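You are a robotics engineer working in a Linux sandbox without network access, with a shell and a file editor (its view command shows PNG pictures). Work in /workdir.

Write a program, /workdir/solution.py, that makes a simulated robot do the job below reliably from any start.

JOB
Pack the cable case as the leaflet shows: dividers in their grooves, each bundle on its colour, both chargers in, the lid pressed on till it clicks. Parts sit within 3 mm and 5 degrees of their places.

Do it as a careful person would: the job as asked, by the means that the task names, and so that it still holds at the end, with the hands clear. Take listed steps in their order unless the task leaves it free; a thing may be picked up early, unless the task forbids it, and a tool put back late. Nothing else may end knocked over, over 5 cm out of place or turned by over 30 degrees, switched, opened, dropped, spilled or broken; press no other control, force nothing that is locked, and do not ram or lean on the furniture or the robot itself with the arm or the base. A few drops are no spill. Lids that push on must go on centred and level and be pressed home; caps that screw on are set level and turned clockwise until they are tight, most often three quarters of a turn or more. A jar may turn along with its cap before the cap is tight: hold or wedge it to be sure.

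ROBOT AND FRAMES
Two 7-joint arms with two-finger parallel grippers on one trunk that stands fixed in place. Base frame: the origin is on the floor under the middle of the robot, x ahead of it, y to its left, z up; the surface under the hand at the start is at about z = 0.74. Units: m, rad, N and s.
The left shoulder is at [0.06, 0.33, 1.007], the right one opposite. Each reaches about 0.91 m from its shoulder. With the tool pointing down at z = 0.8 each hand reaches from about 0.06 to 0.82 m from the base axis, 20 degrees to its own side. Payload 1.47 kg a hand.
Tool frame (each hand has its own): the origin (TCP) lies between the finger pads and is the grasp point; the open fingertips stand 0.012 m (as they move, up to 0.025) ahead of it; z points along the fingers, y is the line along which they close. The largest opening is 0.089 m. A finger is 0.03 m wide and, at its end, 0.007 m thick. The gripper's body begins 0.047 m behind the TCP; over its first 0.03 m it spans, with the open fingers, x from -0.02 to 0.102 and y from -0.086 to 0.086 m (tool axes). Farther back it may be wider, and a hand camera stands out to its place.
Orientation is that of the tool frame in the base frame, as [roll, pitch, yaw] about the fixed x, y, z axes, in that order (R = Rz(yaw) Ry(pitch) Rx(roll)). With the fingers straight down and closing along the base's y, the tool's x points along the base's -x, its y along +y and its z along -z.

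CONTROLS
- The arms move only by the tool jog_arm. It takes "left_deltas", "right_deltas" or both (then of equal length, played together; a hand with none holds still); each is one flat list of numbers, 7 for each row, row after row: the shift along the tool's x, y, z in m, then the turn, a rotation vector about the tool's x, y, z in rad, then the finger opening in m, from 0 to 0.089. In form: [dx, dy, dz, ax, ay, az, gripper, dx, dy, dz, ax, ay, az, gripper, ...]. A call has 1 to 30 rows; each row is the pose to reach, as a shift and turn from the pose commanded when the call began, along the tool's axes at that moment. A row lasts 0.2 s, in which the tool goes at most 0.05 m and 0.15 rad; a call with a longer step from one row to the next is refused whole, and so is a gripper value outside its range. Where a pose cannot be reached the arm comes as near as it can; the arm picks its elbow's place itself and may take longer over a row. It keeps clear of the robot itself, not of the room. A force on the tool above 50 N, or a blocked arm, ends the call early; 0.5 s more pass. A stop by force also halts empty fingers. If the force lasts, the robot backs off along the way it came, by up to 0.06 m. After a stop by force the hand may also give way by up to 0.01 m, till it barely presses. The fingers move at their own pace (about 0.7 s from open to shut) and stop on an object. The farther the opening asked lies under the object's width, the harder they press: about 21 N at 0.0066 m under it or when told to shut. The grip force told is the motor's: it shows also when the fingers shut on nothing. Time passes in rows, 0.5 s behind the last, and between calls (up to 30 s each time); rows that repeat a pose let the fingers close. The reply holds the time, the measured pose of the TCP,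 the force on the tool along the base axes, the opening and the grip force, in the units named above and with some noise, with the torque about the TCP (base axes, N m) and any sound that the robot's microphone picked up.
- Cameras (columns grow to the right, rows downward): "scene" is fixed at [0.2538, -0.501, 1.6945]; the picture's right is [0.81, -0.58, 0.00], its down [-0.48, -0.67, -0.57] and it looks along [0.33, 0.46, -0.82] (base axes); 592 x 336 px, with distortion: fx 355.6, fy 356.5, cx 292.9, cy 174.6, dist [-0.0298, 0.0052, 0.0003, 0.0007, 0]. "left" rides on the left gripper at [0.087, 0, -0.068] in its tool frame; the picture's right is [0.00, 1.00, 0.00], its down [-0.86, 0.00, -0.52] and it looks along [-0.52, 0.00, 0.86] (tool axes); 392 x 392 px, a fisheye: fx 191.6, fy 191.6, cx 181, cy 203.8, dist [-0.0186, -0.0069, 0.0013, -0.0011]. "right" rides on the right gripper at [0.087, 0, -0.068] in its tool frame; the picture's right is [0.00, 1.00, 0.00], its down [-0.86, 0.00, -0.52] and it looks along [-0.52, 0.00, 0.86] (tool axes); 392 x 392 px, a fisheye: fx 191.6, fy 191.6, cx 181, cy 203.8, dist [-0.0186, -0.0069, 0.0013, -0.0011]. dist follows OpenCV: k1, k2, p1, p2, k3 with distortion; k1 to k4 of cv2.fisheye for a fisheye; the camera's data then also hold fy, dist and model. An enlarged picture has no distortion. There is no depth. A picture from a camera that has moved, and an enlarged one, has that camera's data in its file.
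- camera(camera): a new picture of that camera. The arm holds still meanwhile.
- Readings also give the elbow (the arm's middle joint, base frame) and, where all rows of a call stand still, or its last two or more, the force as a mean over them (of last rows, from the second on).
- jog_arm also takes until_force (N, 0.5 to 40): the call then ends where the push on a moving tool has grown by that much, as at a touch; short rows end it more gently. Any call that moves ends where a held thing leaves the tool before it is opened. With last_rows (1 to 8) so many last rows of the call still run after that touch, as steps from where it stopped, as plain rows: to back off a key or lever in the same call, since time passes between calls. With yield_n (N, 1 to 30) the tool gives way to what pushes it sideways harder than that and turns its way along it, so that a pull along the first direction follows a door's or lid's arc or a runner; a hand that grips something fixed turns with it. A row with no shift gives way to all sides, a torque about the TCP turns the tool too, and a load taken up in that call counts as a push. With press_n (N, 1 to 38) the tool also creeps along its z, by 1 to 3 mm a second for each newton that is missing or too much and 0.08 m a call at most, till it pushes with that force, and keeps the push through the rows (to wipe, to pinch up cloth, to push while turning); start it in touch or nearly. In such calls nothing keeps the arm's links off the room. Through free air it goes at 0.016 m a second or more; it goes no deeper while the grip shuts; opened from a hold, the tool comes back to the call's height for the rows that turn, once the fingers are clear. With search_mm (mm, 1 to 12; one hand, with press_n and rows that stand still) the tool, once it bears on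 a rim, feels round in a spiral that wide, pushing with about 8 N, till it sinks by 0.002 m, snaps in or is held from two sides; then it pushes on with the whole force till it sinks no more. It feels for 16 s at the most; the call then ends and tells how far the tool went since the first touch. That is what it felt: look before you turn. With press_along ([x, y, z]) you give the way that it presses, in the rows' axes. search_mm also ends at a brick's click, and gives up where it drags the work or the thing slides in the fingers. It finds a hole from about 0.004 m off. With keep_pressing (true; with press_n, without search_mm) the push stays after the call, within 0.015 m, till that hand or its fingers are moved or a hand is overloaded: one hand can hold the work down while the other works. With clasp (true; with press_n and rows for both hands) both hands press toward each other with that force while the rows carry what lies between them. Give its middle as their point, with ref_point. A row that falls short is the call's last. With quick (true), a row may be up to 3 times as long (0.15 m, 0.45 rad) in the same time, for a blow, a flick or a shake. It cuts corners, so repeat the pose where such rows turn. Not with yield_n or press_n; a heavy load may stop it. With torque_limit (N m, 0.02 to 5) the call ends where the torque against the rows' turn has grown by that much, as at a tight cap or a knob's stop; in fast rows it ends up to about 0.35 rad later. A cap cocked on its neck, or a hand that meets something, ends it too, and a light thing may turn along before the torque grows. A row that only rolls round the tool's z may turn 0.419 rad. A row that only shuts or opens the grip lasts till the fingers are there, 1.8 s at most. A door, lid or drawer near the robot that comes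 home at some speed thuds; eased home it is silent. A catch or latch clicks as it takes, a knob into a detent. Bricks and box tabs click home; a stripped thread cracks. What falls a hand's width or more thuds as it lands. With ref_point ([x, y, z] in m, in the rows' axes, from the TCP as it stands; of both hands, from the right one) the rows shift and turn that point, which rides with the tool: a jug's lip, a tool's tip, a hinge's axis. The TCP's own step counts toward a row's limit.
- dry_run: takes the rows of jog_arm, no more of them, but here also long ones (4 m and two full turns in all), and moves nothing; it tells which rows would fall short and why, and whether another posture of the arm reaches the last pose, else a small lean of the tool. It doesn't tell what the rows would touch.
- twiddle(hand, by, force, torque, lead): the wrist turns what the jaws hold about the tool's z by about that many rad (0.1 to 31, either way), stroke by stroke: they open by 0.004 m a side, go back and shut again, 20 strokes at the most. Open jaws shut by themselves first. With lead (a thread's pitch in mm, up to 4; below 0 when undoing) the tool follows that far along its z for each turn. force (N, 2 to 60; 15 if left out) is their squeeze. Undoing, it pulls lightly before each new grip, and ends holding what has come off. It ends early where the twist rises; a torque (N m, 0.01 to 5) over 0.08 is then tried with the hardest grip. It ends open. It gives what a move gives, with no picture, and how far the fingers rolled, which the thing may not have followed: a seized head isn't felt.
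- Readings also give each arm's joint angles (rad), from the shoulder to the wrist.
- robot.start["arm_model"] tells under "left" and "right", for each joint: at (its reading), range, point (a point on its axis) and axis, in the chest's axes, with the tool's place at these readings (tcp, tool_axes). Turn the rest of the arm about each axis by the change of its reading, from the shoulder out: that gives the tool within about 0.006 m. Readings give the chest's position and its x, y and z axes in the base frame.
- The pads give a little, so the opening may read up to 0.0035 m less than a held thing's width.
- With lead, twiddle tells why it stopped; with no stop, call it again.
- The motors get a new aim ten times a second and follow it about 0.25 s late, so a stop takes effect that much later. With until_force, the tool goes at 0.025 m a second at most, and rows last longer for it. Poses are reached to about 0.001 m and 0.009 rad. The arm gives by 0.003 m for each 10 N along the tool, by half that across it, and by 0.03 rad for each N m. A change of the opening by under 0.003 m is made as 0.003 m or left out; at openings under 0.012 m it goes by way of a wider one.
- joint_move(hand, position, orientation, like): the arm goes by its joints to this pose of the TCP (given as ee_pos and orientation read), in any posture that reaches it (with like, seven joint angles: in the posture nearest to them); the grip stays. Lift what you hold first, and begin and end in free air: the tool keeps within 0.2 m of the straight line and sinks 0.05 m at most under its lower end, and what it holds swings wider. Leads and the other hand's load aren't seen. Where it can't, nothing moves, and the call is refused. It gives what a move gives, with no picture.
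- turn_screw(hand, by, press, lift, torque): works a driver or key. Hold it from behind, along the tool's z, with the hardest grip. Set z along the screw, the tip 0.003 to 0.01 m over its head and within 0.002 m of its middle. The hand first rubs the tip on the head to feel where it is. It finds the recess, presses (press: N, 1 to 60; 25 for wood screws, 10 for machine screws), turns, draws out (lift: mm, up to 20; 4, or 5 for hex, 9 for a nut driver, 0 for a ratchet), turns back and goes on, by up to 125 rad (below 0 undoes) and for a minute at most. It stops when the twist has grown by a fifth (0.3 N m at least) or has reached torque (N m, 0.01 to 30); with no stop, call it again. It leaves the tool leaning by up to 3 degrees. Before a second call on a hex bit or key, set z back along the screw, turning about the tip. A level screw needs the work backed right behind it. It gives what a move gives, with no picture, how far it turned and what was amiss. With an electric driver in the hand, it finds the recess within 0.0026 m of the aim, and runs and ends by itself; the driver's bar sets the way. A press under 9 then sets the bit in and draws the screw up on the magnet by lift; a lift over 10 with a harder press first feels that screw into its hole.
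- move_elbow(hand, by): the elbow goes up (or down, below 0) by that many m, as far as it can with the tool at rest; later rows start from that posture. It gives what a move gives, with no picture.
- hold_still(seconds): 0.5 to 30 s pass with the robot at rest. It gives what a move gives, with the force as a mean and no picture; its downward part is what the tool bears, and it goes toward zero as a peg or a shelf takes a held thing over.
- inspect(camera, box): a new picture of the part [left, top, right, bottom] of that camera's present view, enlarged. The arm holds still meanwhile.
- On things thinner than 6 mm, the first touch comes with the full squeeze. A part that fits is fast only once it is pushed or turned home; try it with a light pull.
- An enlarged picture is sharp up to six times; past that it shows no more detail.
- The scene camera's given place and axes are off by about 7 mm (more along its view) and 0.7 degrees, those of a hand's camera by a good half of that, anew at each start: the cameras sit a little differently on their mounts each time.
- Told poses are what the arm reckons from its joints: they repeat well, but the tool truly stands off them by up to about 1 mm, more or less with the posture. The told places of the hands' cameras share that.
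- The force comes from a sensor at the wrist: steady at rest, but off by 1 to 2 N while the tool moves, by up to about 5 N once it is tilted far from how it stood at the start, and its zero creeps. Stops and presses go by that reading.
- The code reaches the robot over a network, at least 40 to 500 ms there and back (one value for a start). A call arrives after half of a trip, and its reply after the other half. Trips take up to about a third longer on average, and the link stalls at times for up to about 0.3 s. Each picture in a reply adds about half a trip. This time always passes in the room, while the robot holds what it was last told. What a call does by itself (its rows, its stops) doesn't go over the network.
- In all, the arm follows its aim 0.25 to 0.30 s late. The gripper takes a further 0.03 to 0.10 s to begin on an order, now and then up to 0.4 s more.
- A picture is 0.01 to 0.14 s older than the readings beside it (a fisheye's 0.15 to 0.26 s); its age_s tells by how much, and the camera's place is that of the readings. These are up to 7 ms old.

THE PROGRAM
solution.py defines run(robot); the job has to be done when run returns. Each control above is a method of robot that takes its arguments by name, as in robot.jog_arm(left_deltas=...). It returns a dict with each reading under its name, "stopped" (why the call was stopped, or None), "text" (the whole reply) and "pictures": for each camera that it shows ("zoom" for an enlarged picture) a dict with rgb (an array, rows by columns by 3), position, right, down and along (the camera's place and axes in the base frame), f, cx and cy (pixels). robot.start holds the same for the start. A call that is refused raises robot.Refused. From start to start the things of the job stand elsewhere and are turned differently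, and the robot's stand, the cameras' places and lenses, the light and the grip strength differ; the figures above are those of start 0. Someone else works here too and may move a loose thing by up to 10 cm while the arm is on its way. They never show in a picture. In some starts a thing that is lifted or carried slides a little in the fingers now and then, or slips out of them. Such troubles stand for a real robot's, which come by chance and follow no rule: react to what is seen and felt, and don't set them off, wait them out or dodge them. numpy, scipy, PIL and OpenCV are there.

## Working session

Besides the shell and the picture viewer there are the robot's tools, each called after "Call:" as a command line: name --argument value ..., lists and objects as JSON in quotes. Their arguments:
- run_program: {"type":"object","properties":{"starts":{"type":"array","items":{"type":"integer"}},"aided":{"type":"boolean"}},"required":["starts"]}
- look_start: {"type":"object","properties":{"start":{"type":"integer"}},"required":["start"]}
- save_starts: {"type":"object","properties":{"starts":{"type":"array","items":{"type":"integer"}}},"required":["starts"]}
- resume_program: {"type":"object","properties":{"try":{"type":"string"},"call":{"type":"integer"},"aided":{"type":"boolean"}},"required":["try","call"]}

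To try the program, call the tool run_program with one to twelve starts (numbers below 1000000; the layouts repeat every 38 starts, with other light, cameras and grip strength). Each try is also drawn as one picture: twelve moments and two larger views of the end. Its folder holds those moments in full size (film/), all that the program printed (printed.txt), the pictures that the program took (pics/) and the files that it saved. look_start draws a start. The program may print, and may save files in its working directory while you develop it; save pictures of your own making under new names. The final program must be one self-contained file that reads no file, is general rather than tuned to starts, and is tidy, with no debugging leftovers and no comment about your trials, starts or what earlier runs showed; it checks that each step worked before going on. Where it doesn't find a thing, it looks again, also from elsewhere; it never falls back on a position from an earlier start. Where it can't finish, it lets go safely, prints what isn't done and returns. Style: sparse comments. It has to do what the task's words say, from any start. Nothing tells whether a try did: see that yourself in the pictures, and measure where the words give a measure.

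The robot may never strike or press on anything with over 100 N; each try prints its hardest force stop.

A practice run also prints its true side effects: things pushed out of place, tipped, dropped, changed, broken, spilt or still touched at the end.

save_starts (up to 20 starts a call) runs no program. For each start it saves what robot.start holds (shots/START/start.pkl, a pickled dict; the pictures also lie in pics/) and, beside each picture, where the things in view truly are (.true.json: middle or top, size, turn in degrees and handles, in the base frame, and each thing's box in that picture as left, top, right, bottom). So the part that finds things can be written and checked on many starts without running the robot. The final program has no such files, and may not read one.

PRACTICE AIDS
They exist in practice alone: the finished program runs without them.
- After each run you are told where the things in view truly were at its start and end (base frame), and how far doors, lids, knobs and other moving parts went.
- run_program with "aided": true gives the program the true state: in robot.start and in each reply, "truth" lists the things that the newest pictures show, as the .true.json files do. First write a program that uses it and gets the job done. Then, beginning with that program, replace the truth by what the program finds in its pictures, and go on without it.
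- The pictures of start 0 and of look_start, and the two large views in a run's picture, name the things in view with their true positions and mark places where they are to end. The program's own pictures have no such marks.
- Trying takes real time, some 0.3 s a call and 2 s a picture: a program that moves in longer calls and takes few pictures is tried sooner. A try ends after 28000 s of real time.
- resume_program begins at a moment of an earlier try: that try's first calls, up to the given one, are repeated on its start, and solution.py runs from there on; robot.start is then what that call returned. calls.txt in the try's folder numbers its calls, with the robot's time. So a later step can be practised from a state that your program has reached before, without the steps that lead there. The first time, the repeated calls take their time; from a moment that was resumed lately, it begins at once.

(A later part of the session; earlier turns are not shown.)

```bash
cd /workdir && ls src dev && wc -l src/*.py dev/*.py && cat build.sh && cat src/a_core.py src/b_case.py src/c_divider.py
```

```text
dev:
c1.py
e1.py
e10.py
e11.py
e2.py
e3.py
e4.py
e5.py
e6.py
e7.py
e8.py
e9.py
geo.pkl
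geo.py
kin.py
leaf.py
load.py
mont.py
rec.py
run.py
t_case.py
util.py
xlib.py

src:
a_core.py
b_case.py
c_divider.py
d_bundle.py
e_charger.py
f_lid.py
m_arm.py
p_job.py
q_pack.py
   358 src/a_core.py
    94 src/b_case.py
    22 src/c_divider.py
    73 src/d_bundle.py
    48 src/e_charger.py
    20 src/f_lid.py
   156 src/m_arm.py
   235 src/p_job.py
   256 src/q_pack.py
    31 dev/c1.py
    29 dev/e1.py
    21 dev/e10.py
    38 dev/e11.py
    37 dev/e2.py
    24 dev/e3.py
    19 dev/e4.py
    28 dev/e5.py
    33 dev/e6.py
    20 dev/e7.py
    19 dev/e8.py
    22 dev/e9.py
    65 dev/geo.py
    27 dev/kin.py
    41 dev/leaf.py
    28 dev/load.py
    12 dev/mont.py
    26 dev/rec.py
    52 dev/run.py
    24 dev/t_case.py
    38 dev/util.py
   105 dev/xlib.py
  2001 total
#!/bin/bash
cd /workdir; cat src/*.py "$@" > solution.py; python3 -c "import ast;ast.parse(open('solution.py').read())"; wc -l solution.py
"""Packs the cable case: dividers, cable bundles, chargers, lid."""

import itertools
from dataclasses import dataclass

import cv2
import numpy as np
from scipy.ndimage import binary_fill_holes, gaussian_filter1d
from scipy.spatial.transform import Rotation

cv2.setNumThreads(1)

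MM = 0.001
DEG = np.pi / 180
TABLE = 0.74
CRUISE = TABLE + 0.125
LYING = (3 * MM, 3 * MM, 0.5 * MM, 0.001, 0.001, 0.03)
inv = np.linalg.inv
norm = np.linalg.norm


class Setback(Exception):
    """A step did not work; it may be tried again."""


# Poses are 4 x 4 matrices.


def shift(x=0.0, y=0.0, z=0.0):
    pose = np.eye(4)
    pose[:3, 3] = x, y, z
    return pose


def turn(x=0.0, y=0.0, z=0.0):
    pose = np.eye(4)
    pose[:3, :3] = cv2.Rodrigues(np.array([x, y, z], float))[0]
    return pose


def step(change):
    return shift(*change[:3]) @ turn(*change[3:])


def change_of(pose):
    return np.r_[pose[:3, 3], Rotation.from_matrix(pose[:3, :3]).as_rotvec()]


def apply(pose, points):
    return np.asarray(points, float) @ pose[:3, :3].T + pose[:3, 3]


def place_of(pose):
    return pose[:3, 3].copy()


def yaw_of(pose):
    return np.arctan2(pose[1, 0], pose[0, 0])


def distance(pose, other):
    return norm(place_of(pose) - place_of(other))


def tilt_of(pose):
    return np.arccos(np.clip(pose[2, 2], -1, 1))


def level(position, yaw):
    return shift(*position) @ turn(z=yaw)


def raised(pose, height):
    return shift(z=height) @ pose


def wrap(angle):
    return (angle + np.pi) % (2 * np.pi) - np.pi


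def corners(low, high):
    return np.array(list(itertools.product(*zip(low, high))), float)


def hand(yaw, lean=0.0, roll=0.0):
    """Fingers down, camera towards yaw; lean swings the fingers towards the camera's side."""
    return turn(z=yaw) @ turn(x=np.pi + roll) @ turn(y=lean)


def finger_length(opening):
    return 0.025 - 0.013 * (max(opening - 0.008, 0) / 0.081) ** 2.6


def pinch(spot, yaw=0.0, lean=0.0, roll=0.0, width=0.0):
    """The tool's pose with the fingertips over a spot and their lowest corner level with it."""
    return spot @ shift(z=0.015 * abs(np.sin(lean))) @ hand(yaw, lean, roll) @ shift(z=-finger_length(width))


def between(start, end, part):
    change = change_of(inv(start) @ end)
    return start @ step(part * change)


# Pictures.


class View:
    """A picture with its camera's pose. A hand's view knows what the gripper hides."""

    def __init__(self, picture, tool=None, opening=0.0, mount=np.eye(4)):
        self.rgb = cv2.GaussianBlur(picture["rgb"].astype(np.float32), (0, 0), 0.7)
        self.focal = np.array([picture["f"], picture.get("fy", picture["f"])])
        self.centre = np.array([picture["cx"], picture["cy"]])
        self.model, self.dist = picture.get("model"), np.array(picture.get("dist", []), float)
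        self.told = shift(*picture["position"])
        axes = np.c_[picture["right"], picture["down"], picture["along"]]
        self.told[:3, :3] = Rotation.from_matrix(axes).as_matrix()
        self.camera = self.told @ mount
        self.tool, self.opening = tool, opening

    @property
    def eye(self):
        return self.camera[:3, 3]

    def project(self, points):
        local = (np.asarray(points) - self.eye) @ self.camera[:3, :3]
        side, depth = local[..., :2], local[..., 2:]
        if self.model == "fisheye":
            radius = norm(side, axis=-1, keepdims=True) + 1e-9
            angle = np.arctan2(radius, depth)
            side = side / radius * angle * np.polyval([*self.dist[::-1], 1], np.minimum(angle, 1.3) ** 2)
        else:
            side = side / np.maximum(depth, 1e-3)
            if self.model == "radial":
                square = np.minimum((side**2).sum(-1, keepdims=True), 2)
                side = side * np.polyval([self.dist[1], self.dist[0], 1], square)
        return side * self.focal + self.centre

    def pixel_size(self, point):
        return norm(point - self.eye) / self.focal[0]

    def sees(self, points):
        pixels = self.project(points)
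        seen = ((pixels > 2) & (pixels < np.array(self.rgb.shape[1::-1]) - 3)).all(-1)
        if self.model == "fisheye":
            seen &= norm(pixels - self.centre, axis=-1) < 0.98 * self.focal[0]
        if self.tool is None:
            return seen
        eye, local = apply(inv(self.tool), self.eye), apply(inv(self.tool), points)
        half = self.opening / 2
        for x in np.linspace(-0.016, 0.016, 5):
            part = (eye[0] - x) / np.maximum(eye[0] - local[..., 0], 1e-6)
            y = np.abs(eye[1] + part * (local[..., 1] - eye[1]))
            z = eye[2] + part * (local[..., 2] - eye[2])
            inner = half - MM - np.clip(-0.02 - z, 0, 1) * 1.5
            outer = half + 0.0155 + np.clip(0.006 - z, 0, 1) * 1.1
            finger = (z < finger_length(self.opening) + MM) & (y > inner) & (y < outer)
            seen &= ~((part < 1) & (finger | (z < -0.04)))
        return seen

    def sample(self, pixels):
        pixels = np.ascontiguousarray(pixels, np.float32)
        return cv2.remap(self.rgb, pixels, None, cv2.INTER_LINEAR, borderMode=cv2.BORDER_REPLICATE)


class Chart:
    """A view redrawn on the xy plane of a pose, with rows along x and columns along y."""

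    def __init__(self, view, pose, half_x, half_y, pitch):
        self.view, self.pose, self.pitch = view, pose, pitch
        self.x, self.y = np.meshgrid(
            np.arange(-half_x, half_x, pitch), np.arange(-half_y, half_y, pitch), indexing="ij"
        )
        self.points = apply(pose, np.dstack([self.x, self.y, 0 * self.x]))
        self.seen = view.sees(self.points)
        self.rgb = view.sample(view.project(self.points))

    def clean(self, mask, close=0.0, open_=0.0):
        mask = (mask & self.seen).astype(np.uint8)
        for operation, width in ((cv2.MORPH_CLOSE, close), (cv2.MORPH_OPEN, open_)):
            size = 2 * round(width / self.pitch / 2) + 1
            mask = cv2.morphologyEx(mask, operation, cv2.getStructuringElement(cv2.MORPH_ELLIPSE, (size, size)))
        return mask > 0

    def blobs(self, mask, least_area):
        count, labels, stats, _ = cv2.connectedComponentsWithStats(mask.astype(np.uint8))
        areas = stats[:, cv2.CC_STAT_AREA] * self.pitch**2
        return [labels == k for k in sorted(range(1, count), key=lambda k: -areas[k]) if areas[k] >= least_area]

    def box(self, blob):
        """The smallest box round a blob: its pose (x along the long side), length and width."""
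        flat = np.c_[self.x[blob], self.y[blob]].astype(np.float32) / np.float32(MM)
        (x, y), (length, width), angle = cv2.minAreaRect(flat)
        if length < width:
            length, width, angle = width, length, angle + 90
        return self.pose @ level((x * MM, y * MM, 0), angle * DEG), length * MM, width * MM

    def within(self, pose, half_x, half_y):
        local = np.abs(apply(inv(pose), self.points))
        return (local[..., 0] < half_x) & (local[..., 1] < half_y)

    def middle(self, mask):
        return self.points[mask].mean(0)

    def average(self, image, x, y, length, width):
        """For each cell, the image's mean over a box whose middle lies (x, y) from it."""
        size = max(1, round(width / self.pitch)) | 1, max(1, round(length / self.pitch)) | 1
        move = np.float32([[1, 0, -y / self.pitch], [0, 1, -x / self.pitch]])
        return cv2.warpAffine(cv2.blur(np.float32(image), size), move, image.shape[::-1], borderMode=cv2.BORDER_REPLICATE)


def at_height(view, points, height):
    """Where the lines of sight through the points pass a height."""
    return view.eye + (points - view.eye) * (height - view.eye[2]) / (points[..., 2:] - view.eye[2])


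def crossing(views, points):
    """Where the lines of sight through the points meet, and by how much they miss each other."""
    sights = [(point - view.eye) / norm(point - view.eye) for view, point in zip(views, points)]
    across = [np.eye(3) - np.outer(sight, sight) for sight in sights]
    point = np.linalg.solve(sum(across), sum(a @ view.eye for a, view in zip(across, views)))
    return point, sum(norm(a @ (point - view.eye)) for a, view in zip(across, views))


# Fitting a thing's edges to pictures. An edge point holds its place, its direction and the
# colour weights whose sum rises towards the left of that direction.


def edge(start, end, weights, spacing=4 * MM):
    start, end = np.array(start, float), np.array(end, float)
    length = norm(end - start)
    count = max(1, round(length / spacing))
    points = start + np.outer((np.arange(count) + 0.5) / count, end - start)
    return np.c_[points, np.tile(np.r_[(end - start) / length, weights], (count, 1))]


def loop(points, weights, spacing=4 * MM):
    return np.vstack([edge(a, b, weights, spacing) for a, b in zip(points, np.roll(points, -1, 0))])


def rectangle(x0, x1, y0, y1, z):
    return np.array([(x0, y0, z), (x1, y0, z), (x1, y1, z), (x0, y1, z)], float)


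def silhouette(view, pose, vertices, weights, spacing):
    pixels = view.project(apply(pose, vertices)).astype(np.float32)
    order = cv2.convexHull(pixels, clockwise=True, returnPoints=False)[:, 0]
    hull = vertices[order]
    sides = [(a, b) for a, b in zip(hull, np.roll(hull, -1, 0)) if norm(b - a) > 0.6 * spacing]
    return np.vstack([edge(a, b, weights, spacing) for a, b in sides])


def edge_pixels(view, pose, edges):
    pixels = view.project(apply(pose, edges[:, :3]))
    along = view.project(apply(pose, edges[:, :3] + MM * edges[:, 3:6])) - pixels
    along /= norm(along, axis=1, keepdims=True) + 1e-9
    return pixels, along, np.c_[along[:, 1], -along[:, 0]]


def match_edges(view, pose, edges, reach):
    """For each edge point: the pixel where the picture shows it, its normal and whether it was found."""
    pixels, along, normal = edge_pixels(view, pose, edges)
    span = max(reach / view.pixel_size(place_of(pose)), 2.0)
    offsets = np.arange(-span - 1.5, span + 1.51, 0.5)
    line = pixels[:, None] + offsets[None, :, None] * normal[:, None]
    colours = np.mean([view.sample(line + t * along[:, None]) for t in (-2, 0, 2)], axis=0)
    slope = 2 * gaussian_filter1d((colours * edges[:, None, 6:]).sum(2), 1.2, axis=1, order=1)
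    slope /= 0.5 * (colours.mean(2) + view.rgb.mean())
    best = 2 + np.argmax((slope * np.exp(-0.5 * (offsets / span) ** 2))[:, 2:-2], axis=1)
    rows = np.arange(len(best))
    best += np.argmax([slope[rows, best + k] for k in (-1, 0, 1)], axis=0) - 1
    before, peak, after = (slope[rows, best + k] for k in (-1, 0, 1))
    found = (peak > 0.015) & (peak >= before) & (peak >= after)
    fraction = np.clip(0.5 * (before - after) / (before - 2 * peak + after - 1e-9), -1, 1)
    return pixels + normal * (offsets[best] + 0.5 * fraction)[:, None], normal, found


def visible_edges(view, pose, outline):
    edges = outline(view, pose)
    return edges[view.sees(apply(pose, edges[:, :3]))]


def slide_to_edges(view, pose, outline, reach, swing, pitch):
    """The shift and yaw, on a grid, at which the outline meets the most contrast."""
    edges = visible_edges(view, pose, outline)
    if len(edges) < 8:
        return pose
    blur = max(0.6 * pitch / view.pixel_size(place_of(pose)), 0.7)
    smooth = cv2.GaussianBlur(np.log(view.rgb + 12), (0, 0), blur)
    lever = norm(edges[:, :2], axis=1).max()
    grid = np.arange(-round(reach / pitch), round(reach / pitch) + 1) * pitch
    shifts = np.array([(x, y, 0) for x in grid for y in grid]) @ pose[:3, :3].T
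    best = -np.inf, pose
    for yaw in np.arange(-round(swing * lever / pitch), round(swing * lever / pitch) + 1) * pitch / lever:
        turned = pose @ turn(z=yaw)
        normal = edge_pixels(view, turned, edges)[2] * blur
        pixels = view.project(apply(turned, edges[:, :3])[None] + shifts[:, None])
        inner, outer = (cv2.remap(smooth, np.float32(pixels + s * normal), None, cv2.INTER_LINEAR,
                                  borderMode=cv2.BORDER_REPLICATE) for s in (1, -1))
        score = np.tanh(4 * ((inner - outer) * edges[:, 6:]).sum(2)).sum(1)
        if score.max() > best[0]:
            best = score.max(), shift(*shifts[score.argmax()]) @ turned
    return best[1]


def fit(views, pose, outline, spread, reaches, mount_spread=None):
    """Refines a pose, and with mount_spread the camera's mount, on the edges in the views.

    spread is the expected error of each of the pose's six freedoms. Returns the pose, the
    mount's correction and the share of the edge points that were met.
    """
    prior = np.r_[spread, mount_spread or ()] + 1e-7
    state = np.zeros(len(prior))
    cameras = [view.camera for view in views]

    def adopt(state):
        mount = step(state[6:]) if mount_spread else np.eye(4)
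        for view, camera in zip(views, cameras):
            view.camera = camera @ mount
        return pose @ step(state[:6]), mount

    def misses(state):
        now = adopt(state)[0]
        return np.concatenate([
            ((view.project(apply(now, points)) - pixels) * normal).sum(1) * view.pixel_size(place_of(now))
            for view, points, pixels, normal in matches
        ])

    for reach in reaches:
        now, matches, total = adopt(state)[0], [], 0
        for view in views:
            edges = visible_edges(view, now, outline)
            total += len(edges)
            if len(edges):
                pixels, normal, found = match_edges(view, now, edges, reach)
                matches.append((view, edges[found, :3], pixels[found], normal[found]))
        if sum(len(match[1]) for match in matches) < 6:
            return (*adopt(0 * state), 0.0)
        miss = misses(state)
        slopes = np.array([(misses(state + d) - miss) / 1e-5 for d in 1e-5 * np.eye(len(state))]).T * prior
        move = np.zeros(len(state))
        for scale in np.geomspace(reach, max(reach / 5, 0.2 * MM), 6):
            weight = 1 / (1 + ((miss + slopes @ move) / scale) ** 2) ** 1.5 / (0.6 * MM) ** 2
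            normal_matrix = slopes.T * weight @ slopes + np.eye(len(state))
            move = -np.linalg.solve(normal_matrix, slopes.T * weight @ miss + state / prior)
        state = state + move * prior
    tolerance = max(0.5 * MM, 0.7 * views[0].pixel_size(place_of(pose)))
    share = (np.abs(misses(state)) < tolerance).sum() / total
    return (*adopt(state), share)


def refine(view, pose, outline, reach, spread, least_share):
    """A thing's pose within reach of a guess, or None."""
    if reach > 3 * MM:
        lever = np.abs(outline(view, pose)[:, :2]).max()
        pose = slide_to_edges(view, pose, outline, reach, min(0.7 * reach / lever, 0.2), max(reach / 7, MM))
    pose, _, share = fit([view], pose, outline, spread, np.array([3, 2, 1.5, 1, 0.8]) * MM)
    return pose if share > least_share else None


# The case. Its origin is the middle of its underside; y runs from the charger bay to the red lane.

COLOURS = ("purple", "blue", "green", "yellow", "red")
HUES = ((272, 28), (212, 18), (128, 26), (52, 11), (4, 14))
CONTRASTS = np.array([(0.3, -1, 0.7), (-1, 0.1, 0.9), (-0.7, 1, -0.3), (0.55, 0.45, -1), (1, -0.5, -0.5)])
BLUISH = np.array([-0.3, 0.1, 1.0])
FLOOR, RIM = 4 * MM, 36 * MM
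LANES = (-57.9 + 46 * np.arange(5)) * MM
GROOVES = (-35.1 + 46 * np.arange(4)) * MM
BAY = -116.3 * MM
PATCH_EDGES = np.vstack([
    loop(rectangle(-58 * MM, 58 * MM, y - 16 * MM, y + 16 * MM, FLOOR), weights, 7 * MM)
    for y, weights in zip(LANES, CONTRASTS)
])
OUTER_EDGES = loop(rectangle(-70, 70, -155, 155, 36) * MM, BLUISH, 5 * MM)
INNER_EDGES = np.vstack([
    loop(rectangle(-64, 64, y0, y1, 36)[::-1] * MM, BLUISH, 5 * MM) for y0, y1 in ((-149, -83.6), (-79.5, 149))
])


def colour_mask(rgb, colour):
    hue, saturation, value = cv2.split(cv2.cvtColor(rgb / 255, cv2.COLOR_RGB2HSV))
    middle, width = HUES[colour]
    least = (0.2, 0.36, 0.38, 0.5, 0.4)[colour]
    return (np.abs((hue - middle + 180) % 360 - 180) < width) & (saturation > least) & (value > 0.07)


def whiteness(rgb):
    return np.maximum(2 * rgb.min(-1) - rgb.max(-1), 0)


def case_outline(dividers=False, patches=True):
    def outline(view, pose):
        eye = apply(inv(pose), view.eye)
        facing = np.cross(INNER_EDGES[:, 3:6], eye - INNER_EDGES[:, :3])[:, 2] < -8 * MM
        edges = [OUTER_EDGES, INNER_EDGES[facing]]
        if patches:
            floor = PATCH_EDGES[:, :3]
            mouth = floor + (eye - floor) * (RIM - FLOOR) / (eye[2] - FLOOR)
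            clear = (np.abs(mouth[:, 0]) < 62 * MM) & (mouth[:, 1] > -78 * MM) & (mouth[:, 1] < 147 * MM)
            if dividers:
                lane = LANES[np.abs(floor[:, 1:2] - LANES).argmin(1)]
                clear &= np.abs(mouth[:, 1] - lane) < 19.5 * MM
            edges.append(PATCH_EDGES[clear])
        return np.vstack(edges)

    return outline


def spot_case(view, height):
    """The case's rough pose from its row of five colours, or None."""
    chart = Chart(view, shift(0.55, 0, height + FLOOR), 0.4, 0.65, 4 * MM)
    maps = [cv2.blur(np.float32(colour_mask(chart.rgb, k) & chart.seen), (5, 5)) for k in range(5)]
    best = 0, None
    for yaw in np.arange(0, 360, 4) * DEG:
        score = 0
        for share, y in zip(maps, LANES):
            total = 0
            for x in (-0.044, -0.015, 0.015, 0.044):
                rows, columns, _ = apply(turn(z=yaw), (x, y, 0)) / chart.pitch
                total = total + cv2.warpAffine(share, np.float32([[1, 0, -columns], [0, 1, -rows]]), share.shape[::-1])
            score = score + np.sqrt(total / 4) / 5
        if score.max() > best[0]:
            x, y, _ = chart.points[score >= score.max() - 1e-3].mean(0)
            best = score.max(), level((x, y, height), yaw)
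    return best[1] if best[0] > 0.62 else None


def lanes_agree(view, pose):
    votes = []
    for colour, y in enumerate(LANES):
        points = apply(pose, [(x, y + side, 0.018) for x in np.linspace(-0.04, 0.04, 9) for side in (-0.007, 0.007)])
        points = points[view.sees(points)]
        if len(points) > 8:
            votes.append(np.argmax(CONTRASTS @ view.sample(view.project(points)[None])[0].mean(0)) == colour)
    return 2 * sum(votes) >= len(votes)


def fit_case(view, pose, outline, reach):
    """The case's pose near a guess, or None."""
    found = refine(view, pose, outline, reach, LYING, 0.4)
    if found is None or not lanes_agree(view, found):
        return None
    return level((*found[:2, 3], pose[2, 3]), yaw_of(found))


def over_case(chart, case):
    """The cells of a chart in which the case is seen."""
    return np.any([
        (np.abs(apply(inv(case), at_height(chart.view, chart.points, case[2, 3] + z))[..., :2]) < (0.072, 0.157)).all(-1)
        for z in (RIM, RIM / 2, 0)
    ], axis=0)


# A divider. Its origin is the middle of its lower edge; x runs along it.

DIVIDER_END, DIVIDER_TOP = 66.5 * MM, 31 * MM
DIVIDER = corners((-DIVIDER_END - 0.2 * MM, -1.7 * MM, 0), (DIVIDER_END + 0.2 * MM, 1.7 * MM, DIVIDER_TOP))


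def divider_outline(view, pose):
    return silhouette(view, pose, DIVIDER, BLUISH, 1.3 * MM)


def divider_blobs(chart, ignore):
    """The poses of the standing dividers in a chart drawn at the height of their tops."""
    white = whiteness(chart.rgb) * (chart.seen & ~ignore)
    bright = cv2.dilate(white, np.ones((round(24 * MM / chart.pitch) | 1,) * 2))
    ridge = white - cv2.morphologyEx(white, cv2.MORPH_OPEN, np.ones((round(30 * MM / chart.pitch) | 1,) * 2))
    for blob in chart.blobs((white > 0.62 * bright) & (ridge > 0.5 * chart.view.rgb.mean()), 200e-6):
        pose, length, width = chart.box(blob)
        if 122 * MM < length < 150 * MM and width < 22 * MM:
            away = -np.sign(apply(inv(pose), chart.view.eye)[1])
            yield pose @ shift(0, away * max(width / 2 - 2.5 * MM, 0), -DIVIDER_TOP)
```

```bash
cd /workdir && cat src/d_bundle.py src/e_charger.py src/f_lid.py src/m_arm.py
```

```text
# A bundle. Its origin is the middle of its underside; the small plug lies on top at the -x end.
# By colour: the middles of the plug's tip and of the far loop.

TIPS = np.array([(-53.0, side, 23.4) for side in (-3.4, 0.3, 2.2, 1.8, -2.4)]) * MM
LOOPS = np.array([(28.6, -1.3, 15), (29.4, 1.0, 15), (28.4, 0.5, 15), (30.3, 0.7, 15), (28.2, -0.6, 15)]) * MM


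def bundle_blobs(chart, colour, ignore):
    """The bundle-sized patches of a colour, each with its box."""
    chroma = np.ptp(chart.rgb, axis=2) * (colour_mask(chart.rgb, colour) & chart.seen & ~ignore)
    mask = chroma > 0.45 * np.sort(chroma, axis=None)[-round(200e-6 / chart.pitch**2)]
    for blob in chart.blobs(chart.clean(chart.clean(mask, 3 * MM, 1.3 * MM), 9 * chart.pitch), 900e-6):
        blob = binary_fill_holes(blob)
        pose, length, width = chart.box(blob)
        if 75 * MM < length < 135 * MM and 18 * MM < width < 52 * MM:
            yield blob, pose


def find_tip(view, pose, colour, reach_x, reach_y):
    """The plug's metal tip near a pose whose x points into the plug: its middle and its contrast."""
    chart = Chart(view, pose, reach_x + 12 * MM, reach_y + 12 * MM, 0.33 * MM)
    white = np.log(whiteness(chart.rgb) + 25)
    white[~chart.seen] = np.percentile(white, 10)
    inside = chart.average(white, 0, 0, 4.5 * MM, 5.5 * MM)
    around = np.max([chart.average(white, *np.array(box) * MM)
                     for box in ((0, 7.5, 5, 2), (0, -7.5, 5, 2), (-7.5, 0, 2, 6), (7.5, 0, 3, 6))], axis=0)
    body = chart.average(colour_mask(chart.rgb, colour) & chart.seen, 9 * MM, 0, 6 * MM, 7 * MM)
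    score = (inside - around) * np.minimum(2 * body, 1) * chart.within(pose, reach_x, reach_y)
    best = np.unravel_index(score.argmax(), score.shape)
    if score[best] < 0.15:
        return None, 0.0
    near = chart.within(shift(*chart.points[best] - place_of(pose)) @ pose, 6 * MM, 6.5 * MM)
    return chart.middle(near & (white > 0.5 * (inside + around)[best])), score[best]


def trace_bundle(view, colour, centre, ignore):
    """A bundle near a point as one view shows it: its plug's tip and the middles of its two loops."""
    chart = Chart(view, shift(*centre), 0.1, 0.1, 0.7 * MM)
    for blob, box in bundle_blobs(chart, colour, ignore(chart)):
        ends = [box, box @ turn(z=np.pi)]
        tips = [find_tip(view, end @ shift(-0.056, 0, 0.006), colour, 12 * MM, 16 * MM) for end in ends]
        end, (tip, _) = max(zip(ends, tips), key=lambda pair: pair[1][1])
        if tip is not None:
            loops = [chart.middle(blob & chart.within(end @ shift(x), half, 0.03))
                     for x, half in ((-0.02, 0.022), (0.05, 0.048))]
            return tip, *loops
    return None


def bundle_pose(colour, tip, loop):
    """The pose of an upright bundle with its plug's tip and its far loop at these places."""
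    def sighting(start, end):
        x, y, z = end - start
        return level(start, np.arctan2(y, x)) @ turn(y=-np.arctan2(z, np.hypot(x, y)))

    return sighting(tip, loop) @ inv(sighting(TIPS[colour], LOOPS[colour]))


def measure_bundle(views, colour, centre, ignore):
    """A bundle's pose from two views of a point near it, or None. One that is not upright has its roll."""
    traces = [trace_bundle(view, colour, centre, ignore) for view in views]
    if any(trace is None for trace in traces):
        return None
    (tip, miss), (near, _), (far, _) = (crossing(views, points) for points in zip(*traces))
    if miss > 2.5 * MM or abs(norm(far - tip) - 0.083) > 0.009:
        return None
    axis = level((near + far) / 2, np.arctan2(*(far - near)[1::-1]))
    _, side, rise = apply(inv(axis), tip) - (0, 0, near[2] - far[2])
    if rise > -2 * MM and abs(side) < max(rise, 0) + 6 * MM:
        return bundle_pose(colour, tip, far)
    return axis @ turn(x=np.arctan2(-side, rise)) @ shift(-0.005, 0, -0.014)


# A charger. Its origin is the middle of its body's underside; the prongs point along x.

CHARGER = np.vstack([
    corners(-half, half) + (0, 0, 11.5 * MM)
    for half in np.array([(21, 15.5, 9), (18.5, 18, 8.5), (18.5, 15, 11.5)]) * MM
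])


def charger_outline(view, pose):
    return silhouette(view, pose, CHARGER, BLUISH, 2.5 * MM)


def charger_blobs(chart, ignore):
    white = cv2.medianBlur(whiteness(chart.rgb), 3) * (chart.seen & ~ignore)
    mask = white > 0.6 * np.sort(white, axis=None)[-round(500e-6 / chart.pitch**2)]
    for blob in chart.blobs(chart.clean(mask, 3 * MM, 12 * MM), 700e-6):
        pose, length, width = chart.box(blob)
        if 30 * MM < length < 62 * MM and 24 * MM < width < 56 * MM:
            yield pose


def prong_contrast(view, pose):
    chart = Chart(view, pose @ shift(0.031, 0, 0.013), 4 * MM, 14 * MM, 0.25 * MM)
    profile = chart.rgb.mean(0)
    ridge = np.minimum(*(norm(profile - np.roll(profile, side, 0), axis=1) for side in (-10, 10)))
    ridge = np.minimum(ridge, np.roll(ridge, -51))[np.abs(chart.y[0] + 6.35 * MM) < 3.5 * MM]
    return ridge.max() / view.rgb.mean()


def measure_charger(views, centre, ignore):
    """A charger's pose from two views of a point near it, or None."""
    boxes = []
    for view in views:
        chart = Chart(view, shift(*centre), 0.07, 0.07, MM)
        blobs = charger_blobs(chart, ignore(chart))
        boxes.append(min(blobs, key=lambda box: norm(place_of(box) - centre), default=None))
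        if boxes[-1] is None:
            return None
    x, y, z = crossing(views, [place_of(box) for box in boxes])[0]
    guesses = [level((x, y, np.clip(z - centre[2], -0.01, 0.01) + centre[2] - 0.016), yaw_of(boxes[0]) + k * np.pi / 2)
               for k in range(2)]
    spread, reaches = (4 * MM, 4 * MM, 5 * MM, 0.15, 0.15, 0.15), np.array([5, 4, 3, 2, 1.5, 1, 0.8]) * MM
    pose, _, share = max((fit(views, guess, charger_outline, spread, reaches) for guess in guesses), key=lambda r: r[2])
    ends = [pose, pose @ turn(z=np.pi)]
    contrasts = [sum(prong_contrast(view, end) for view in views) for end in ends]
    return ends[np.argmax(contrasts)] if share > 0.55 and max(contrasts) > 2 * min(contrasts) else None


# The lid. Its origin is the middle of its lower edge; its handle runs along x.

LID_HALF, LID_TOP = np.array([158.5, 73.5]) * MM, 11.5 * MM
LID = corners((*-LID_HALF, 0), (*LID_HALF, LID_TOP))


def lid_outline(view, pose):
    return silhouette(view, pose, LID, BLUISH, 5 * MM)


def lid_blobs(chart, ignore):
    rgb = cv2.blur(chart.rgb, (5, 5))
    greyness = whiteness(rgb) / (rgb.max(2) + 1)
    for least in np.arange(0.4, 0.9, 0.025):
        for blob in chart.blobs(chart.clean((greyness > least) & ~ignore, 0, 40 * MM), 0.03):
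            pose, length, width = chart.box(blob)
            if abs(length - 2 * LID_HALF[0]) < 25 * MM and abs(width - 2 * LID_HALF[1]) < 22 * MM:
                yield pose @ shift(z=-LID_TOP)


# The arms.


class Arm:
    def __init__(self, robot, side):
        self.robot, self.side = robot, side
        start, model = robot.start, robot.start["arm_model"][side]
        chest = shift(*start["chest position"])
        chest[:3, :3] = Rotation.from_matrix(np.transpose(start["chest axes"])).as_matrix()
        self.model_angles, self.limits = np.array(model["at"]), np.array(model["range"])
        self.model_points = apply(chest, model["point"])
        self.model_axes = np.array([chest[:3, :3] @ axis / norm(axis) for axis in model["axis"]])
        self.model_tool = chest @ shift(*model["tcp"])
        self.model_tool[:3, :3] = chest[:3, :3] @ Rotation.from_matrix(np.transpose(model["tool_axes"])).as_matrix()
        self.shoulder = self.model_points[0]
        self.note(start)
        self.aim, self.gap = self.tool, min(self.opening, 0.089)
        self.mount, self.height = np.eye(4), TABLE + 8 * MM
        self.lens = dict(start["pictures"][side])
        self.camera_on_tool = inv(self.tool) @ View(self.lens).told
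        self.home = shift(self.shoulder[0] + 0.3, 1.15 * self.shoulder[1], TABLE + 0.24) @ hand(0)

    def note(self, reply):
        self.reply = reply
        self.tool = shift(*reply[self.side + "_ee_pos"])
        self.tool[:3, :3] = Rotation.from_euler("xyz", reply[self.side + "_orientation"]).as_matrix()
        self.opening, self.squeeze = reply[self.side + "_opening"], reply[self.side + "_grip_force"]

    def bearing(self, pose):
        x, y, _ = place_of(pose) - self.shoulder
        return np.arctan2(y, x)

    def twist(self, pose):
        """The tool's yaw from the direction in which the arm reaches out."""
        return wrap(np.arctan2(pose[0, 1], -pose[1, 1]) - self.bearing(pose))

    def posture(self, pose):
        """Joint angles, with the elbow up, that reach a pose with room to spare, or None."""
        sense = np.sign(self.model_axes[0, 2])
        angles = np.array([sense * self.bearing(pose), 0.5, 0, 1.6, 0, 1.0, -sense * self.twist(pose)])
        free = [0, 1, 3, 4, 5, 6]
        for _ in range(25):
            moved, points, axes = np.eye(4), [], []
            for point, axis, angle in zip(self.model_points, self.model_axes, angles - self.model_angles):
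                points.append(apply(moved, point))
                axes.append(moved[:3, :3] @ axis)
                moved = moved @ shift(*point) @ turn(*axis * angle) @ shift(*-point)
            tool = moved @ self.model_tool
            spin = cv2.Rodrigues(pose[:3, :3] @ tool[:3, :3].T)[0][:, 0]
            error = np.r_[place_of(pose) - place_of(tool), 0.3 * spin]
            if norm(error) < 1e-4:
                roomy = ((angles > self.limits[:, 0] + 0.08) & (angles < self.limits[:, 1] - 0.08)).all()
                return angles if roomy and 0.62 < angles[3] < 3.0 else None
            slopes = np.r_[np.cross(axes, place_of(tool) - points).T, 0.3 * np.transpose(axes)][:, free]
            change = np.linalg.solve(slopes.T @ slopes + 1e-4 * np.eye(6), slopes.T @ error)
            angles[free] += change / max(1, np.abs(change).max() / 0.4)
        return None

    def reaches(self, *poses):
        return all(self.posture(pose) is not None for pose in poses)

    def follow(self, poses, **options):
        """Plays poses as rows. Returns whether the arm got through without a stop."""
        for first in range(0, len(poses), 21):
            part = poses[first:first + 21]
            rows = [np.r_[change_of(inv(self.aim) @ pose), self.gap] for pose in part]
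            self.note(self.robot.jog_arm(**{self.side + "_deltas": np.ravel(rows).tolist()}, **options))
            self.aim = self.tool if self.reply["stopped"] else part[-1]
            if self.reply["stopped"]:
                return False
        return True

    def path(self, start, goal, pace=0.045):
        """A straight, eased path on which the wrist turns the way that its range allows."""
        def lean_of(pose):
            return turn(z=-self.twist(pose) - self.bearing(pose)) @ shift(*-place_of(pose)) @ pose

        twists = self.twist(start), self.twist(goal)
        swing = abs(np.diff(twists)[0] + self.bearing(goal) - self.bearing(start))
        swing += norm(change_of(inv(lean_of(start)) @ lean_of(goal))[3:])
        count = int(1.35 * max(norm(place_of(goal) - place_of(start)) / pace, swing / 0.135)) + 1
        poses = []
        for even in np.arange(1, count + 1) / count:
            part = even - 0.3 * np.sin(2 * np.pi * even) / (2 * np.pi)
            place = shift(*(1 - part) * place_of(start) + part * place_of(goal))
            yaw = np.interp(part, (0, 1), twists) + self.bearing(place)
            poses.append(place @ turn(z=yaw) @ between(lean_of(start), lean_of(goal), part))
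        return poses

    def move(self, *goals, pace=0.045):
        """Moves through free air and comes to rest."""
        poses = [self.aim]
        for goal in goals:
            if not np.allclose(goal, poses[-1]):
                poses += self.path(poses[-1], goal, pace)
        if not self.follow(poses[1:] + poses[-1:]):
            raise Setback(f"the {self.side} arm was {self.reply['stopped']}")
        if norm(place_of(self.tool) - place_of(self.aim)) > 4 * MM:
            self.aim = self.tool
            raise Setback(f"the {self.side} arm fell short")
        self.aim = between(self.aim, self.tool, 0.25)

    def travel(self, goal):
        """Goes up to a safe height, across and down; a wide turn is made at half reach."""
        def drawn_in(pose):
            outward = np.r_[(place_of(pose) - self.shoulder)[:2], 0]
            return shift(*outward * (np.clip(norm(outward), 0.46, 0.57) / norm(outward) - 1)) @ pose

        change = change_of(inv(self.aim) @ goal)
        if norm((place_of(goal) - place_of(self.aim))[:2]) < 0.02 and norm(change[3:]) < 0.2:
            return self.move(goal)
        start, end = (raised(pose, max(CRUISE - pose[2, 3], 0)) for pose in (self.aim, goal))
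        detour = [] if self.reaches(*self.path(start, end)[2:-2:3]) else [drawn_in(start), drawn_in(end)]
        return self.move(start, *detour, end, goal)

    def feel(self, goal, force=3.0, pace=1.2 * MM):
        """Goes slowly towards a goal. Returns whether it got there without touching."""
        turning = norm(change_of(inv(self.aim) @ goal)[3:])
        count = int(max(norm(place_of(goal) - place_of(self.aim)), 0.07 * turning) / pace) + 1
        return self.follow([between(self.aim, goal, (k + 1) / count) for k in range(count)], until_force=force)

    def grip(self, gap):
        self.gap = gap
        self.follow([self.aim])

    def rise(self, height, pace=0.015):
        self.move(raised(self.aim, height), pace=pace)

    def unfold(self):
        """Brings the arm from any posture to its home, with the elbow up."""
        self.note(self.robot.joint_move(
            hand=self.side, position=place_of(self.home).tolist(), like=self.posture(self.home).tolist(),
            orientation=Rotation.from_matrix(self.home[:3, :3]).as_euler("xyz").tolist()))
        self.aim = self.tool

    def look(self, point=None, radius=0.0):
        """A picture from the hand; with a point, an enlarged one of the ball round it."""
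        if point is not None:
            wide = View(self.lens)
            wide.camera = self.tool @ self.camera_on_tool @ self.mount
            middle = wide.project(point)
            half = max(radius / wide.pixel_size(point), 32)
            size = wide.rgb.shape[1::-1]
            box = np.r_[np.maximum(middle - half, 0), np.minimum(middle + half, size)].round().astype(int)
            if half < 130 and (box[2:] - box[:2]).min() > 30:
                picture = self.robot.inspect(camera=self.side, box=box.tolist())["pictures"]["zoom"]
                return View(picture, self.tool, self.opening, self.mount)
        return View(self.robot.camera(camera=self.side)["pictures"][self.side], self.tool, self.opening, self.mount)

    def vantage(self, point, away, lean):
        """The tool's pose from which the camera has a point in the free middle of its picture."""
        facing = hand(self.bearing(shift(*point)), lean)
        camera = facing @ self.camera_on_tool
        return shift(*point - away * camera[:3, :3] @ (0, -0.33, 0.94) - place_of(camera)) @ facing
```

```bash
cd /workdir && cat src/p_job.py
```

```text
# The job.

HAND_HULL = np.vstack([
    corners((-0.015, -0.035, 0.0), (0.015, 0.035, 0.02)),
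    corners((-0.02, -0.086, -0.077), (0.04, 0.086, -0.047)),
    corners((0.04, -0.035, -0.09), (0.11, 0.035, -0.047)),
    corners((-0.06, -0.06, -0.27), (0.06, 0.06, -0.15)),
])
LOOKOUTS = np.array([(0.05, -0.275), (-0.08, -0.24), (0.15, -0.22), (0.15, 0), (-0.1, 0), (0.08, 0.31), (-0.06, 0.3),
                     (0.12, 0.42)])
ROLLS = (0, 4, -4, 8, -8, 12, -12, 17, -17)
HALF_TURNS = (np.eye(4), turn(z=np.pi))
HELD = (3 * MM, 0.5 * MM, 1.5 * MM, 0.004, 0.03, 0.01)


@dataclass
class Grasp:
    """How a thing is taken. approach and hold are the tool's poses in the thing's frame before and
    after the fingers have squared it up; seat is where it goes, in the case's frame."""

    thing: np.ndarray
    approach: np.ndarray
    hold: np.ndarray
    seat: np.ndarray
    arm: Arm = None

    @property
    def carried(self):
        return self.arm.tool @ inv(self.hold)


def pinches(spot, yaws, leans, rolls=(0,), width=0.0):
    """Approaches and holds at a spot, the best first."""
    for lean, roll in sorted(itertools.product(leans, rolls), key=lambda pair: leans.index(pair[0]) + abs(pair[1]) / 3):
        for yaw in yaws:
            yield pinch(spot, yaw, lean * DEG, roll * DEG, width), pinch(spot, yaw, lean * DEG, 0, width)


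class Bench:
    """Looking, reaching and gripping at the work place."""

    def __init__(self, robot):
        self.robot = robot
        self.arms = [Arm(robot, "left"), Arm(robot, "right")]
        self.case = self.origin = self.grasp = None
        self.outline = case_outline()

    def nearest(self, point):
        return sorted(self.arms, key=lambda arm: norm(arm.shoulder - point))

    def use(self, arm):
        """Sends the other arm home."""
        for other in self.arms:
            if other is not arm and distance(other.aim, other.home) > 0.01:
                other.travel(other.home)
        self.case = level((*self.case[:2, 3], arm.height), yaw_of(self.case))

    def allows(self, arm, *poses):
        """Whether the arm reaches the poses from above, with its hand clear of the leaflet and the wall."""
        x, y, z = np.vstack([apply(inv(self.origin) @ pose, HAND_HULL) for pose in poses]).T
        above = [raised(pose, CRUISE - pose[2, 3]) for pose in poses if pose[2, 3] < CRUISE]
        return (x < 0.273 + 0.55 * z).all() and (y < 0.54).all() and arm.reaches(*above, *poses)

    def inspect(self, point, away, radius=None, sides=(0.0,), arm=None):
        """The arm that looked at a point from above, and its view for each step to the side."""
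        for lean, arm in itertools.product((11, 21, 31, 41, 51, 1), [arm] if arm else self.nearest(point)[:1]):
            poses = [arm.vantage(point, away, lean * DEG) @ shift(y=side) for side in sides]
            if self.allows(arm, *poses):
                self.use(arm)
                arm.gap, views = 0.0, []
                for pose in poses:
                    arm.travel(pose)
                    views.append(arm.look(point, radius) if radius else arm.look())
                return arm, views
        raise Setback("a place could not be looked at")

    def off_limits(self, chart):
        """The cells of a chart that show the case or lie beside the work place."""
        x, y, _ = np.moveaxis(apply(inv(self.origin), chart.points), -1, 0)
        return over_case(chart, self.case) | (x > 0.268) | (y < -0.388) | (y > 0.535)

    def search(self, blobs, expected, height, pitch):
        """Yields what blobs() finds on the work place, seen from one lookout after another."""
        for x, y in sorted(LOOKOUTS, key=lambda lookout: norm(lookout - expected)):
            arm, (view,) = self.inspect(apply(self.origin, (x, y, 0)), 0.27)
            if (case := fit_case(view, self.case, self.outline, 6 * MM)) is not None:
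                self.case = case
            centre = self.origin @ shift(0.01, y, arm.height - self.origin[2, 3] + height)
            chart = Chart(view, centre, 0.27, 0.28, pitch)
            yield from blobs(chart, self.off_limits(chart))

    def find_case(self, arm):
        for x, y in ((0, 0), (-0.05, 0.1), (-0.05, -0.1)):
            view = self.inspect(apply(self.origin, (x, y, 0)), 0.29, arm=arm)[1][0]
            rough = spot_case(view, arm.height)
            if rough is not None and (case := fit_case(view, rough, self.outline, 14 * MM)) is not None:
                self.case = case
                return
        raise Setback("the case was not found")

    def hover(self, arm, pose_on_case, radius=None):
        """Goes to a pose over the case, wherever that now stands, and returns the view from there."""
        for _ in range(4):
            if not self.allows(arm, self.case @ pose_on_case):
                raise Setback("the case is out of reach")
            arm.travel(self.case @ pose_on_case)
            view = arm.look()
            before, case = self.case, fit_case(view, self.case, self.outline, 6 * MM)
            if case is None:
                self.find_case(arm)
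                continue
            self.case = case
            if distance(before, case) < 4 * MM:
                return view
        raise Setback("the case could not be sighted")

    def prepare(self):
        views = [View(self.robot.start["pictures"][arm.side], arm.tool, arm.opening) for arm in self.arms]
        for arm in self.arms:
            arm.unfold()
        looks = itertools.chain(views, (arm.look() for arm in self.arms))
        self.case = next((pose for view in looks if (pose := spot_case(view, self.arms[0].height)) is not None), None)
        if self.case is None:
            raise Setback("the case was not found")
        self.origin = self.case
        for arm in self.arms:
            self.persist(self.calibrate, arm)
        self.origin = self.case

    def calibrate(self, arm):
        """Finds the case's height by touch, then the camera's mount from several views of the case."""
        self.use(arm)
        arm.gap, arm.mount = 0.0, np.eye(4)
        outward = np.r_[(place_of(self.case) - arm.shoulder)[:2], 0]
        station = place_of(self.case) - outward * max(0, 1 - 0.62 / norm(outward)) + (0, 0, 0.15)
        bearing, views = arm.bearing(shift(*station)), []
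        for side, twist in ((0.08, 0), (0, -2), (0, 0), (0, 2), (-0.08, 0)):
            arm.travel(level(station, bearing) @ shift(y=side) @ hand(twist))
            views.append(arm.look())
        pose = spot_case(views[2], arm.height)
        if pose is None:
            raise Setback("the case was not found")
        self.case = pose = slide_to_edges(views[2], pose, self.outline, 14 * MM, 0.07, 2 * MM)
        spots = [apply(pose, (0, y, FLOOR)) for y in (-0.03, 0.09)]
        touch = pinch(level(min(spots, key=lambda spot: norm(spot - arm.shoulder)), bearing))
        arm.travel(raised(touch, 0.045))
        missed = not arm.feel(raised(touch, 0.012), pace=4 * MM) or arm.feel(raised(touch, -0.012))
        height = apply(arm.tool, (0, 0, finger_length(0)))[2] - FLOOR
        arm.rise(0.05)
        if missed:
            raise Setback("the case's floor was not felt")
        spread = (10 * MM, 10 * MM, 0.2 * MM, 0.001, 0.001, 0.03)
        reaches = np.array([9, 7, 5, 3, 2, 1.5, 1, 1]) * MM
        pose, mount, share = fit(views, raised(pose, height - pose[2, 3]), self.outline, spread, reaches,
                                 (5 * MM,) * 3 + (0.008,) * 3)
        if share < 0.6:
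            raise Setback("the views of the case disagree")
        arm.mount, arm.height, self.case = mount, height, level((*pose[:2, 3], height), yaw_of(pose))

    def plan(self, grasps):
        """The first of the grasps with which an arm can both take the thing and seat it, or None."""
        for grasp in grasps:
            for arm in self.nearest(place_of(grasp.thing)):
                if self.allows(arm, grasp.thing @ grasp.approach, self.case @ grasp.seat @ grasp.hold):
                    grasp.arm = arm
                    return grasp
        return None

    def take(self, grasp, sight, gap, widths):
        """Takes a thing. sight(arm, pose) gives its pose as seen from just above it, or None."""
        arm = grasp.arm
        self.use(arm)
        arm.gap = gap
        for _ in range(3):
            arm.travel(raised(grasp.thing @ grasp.approach, 0.04))
            before, seen = grasp.thing, sight(arm, grasp.thing)
            if seen is None or not self.allows(arm, seen @ grasp.approach):
                raise Setback("it is no longer where it was")
            grasp.thing = seen
            if distance(before, seen) < 5 * MM:
                break
        goal = grasp.thing @ grasp.approach
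        arm.move(raised(goal, 0.025))
        if not arm.feel(goal, force=4, pace=2.5 * MM):
            raise Setback("the fingers met something")
        arm.grip(0.0)
        self.grasp, self.gap = grasp, gap
        if not widths[0] < arm.opening < widths[1]:
            raise Setback(f"the grip read {arm.opening:.4f} m")
        arm.move(raised(goal, 0.012), raised(grasp.thing @ grasp.hold, 0.045), pace=0.012)
        if not widths[0] < arm.opening < widths[1]:
            raise Setback("it slipped while it was lifted")

    def release(self, gap):
        self.grasp.arm.grip(gap)
        self.grasp = None

    def probe(self, arm, stroke, offsets, force=3.0):
        """Tries stroke(offset), a pose above an opening and one in it, until the way is free."""
        for offset in offsets:
            above, inside = stroke(offset)
            arm.move(above, pace=6 * MM)
            if arm.feel(inside, force):
                return offset
            self.check_hold()
        arm.move(above, pace=6 * MM)
        raise Setback("it did not go in")

    def check_hold(self):
        if self.grasp.arm.opening < 1.2 * MM:
            raise Setback("it slipped out of the fingers")

    def recover(self):
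        """Puts what is held back where it came from and raises the hands."""
        grasp, self.grasp = self.grasp, None
        if grasp and grasp.arm.opening > 1.2 * MM:
            goal = grasp.thing @ grasp.approach
            if distance(grasp.arm.aim, goal) > 0.005:
                grasp.arm.travel(raised(goal, 0.03))
                grasp.arm.feel(goal, pace=2 * MM)
            grasp.arm.grip(self.gap)
        for arm in self.arms:
            arm.rise(max(CRUISE - arm.aim[2, 3], 0))

    def persist(self, action, *arguments, tries=4):
        for remaining in reversed(range(tries)):
            try:
                return action(*arguments)
            except (Setback, self.robot.Refused) as trouble:
                print(f"{action.__name__}: {trouble}")
                self.recover()
                if not remaining:
                    raise Setback(str(trouble)) from trouble
```

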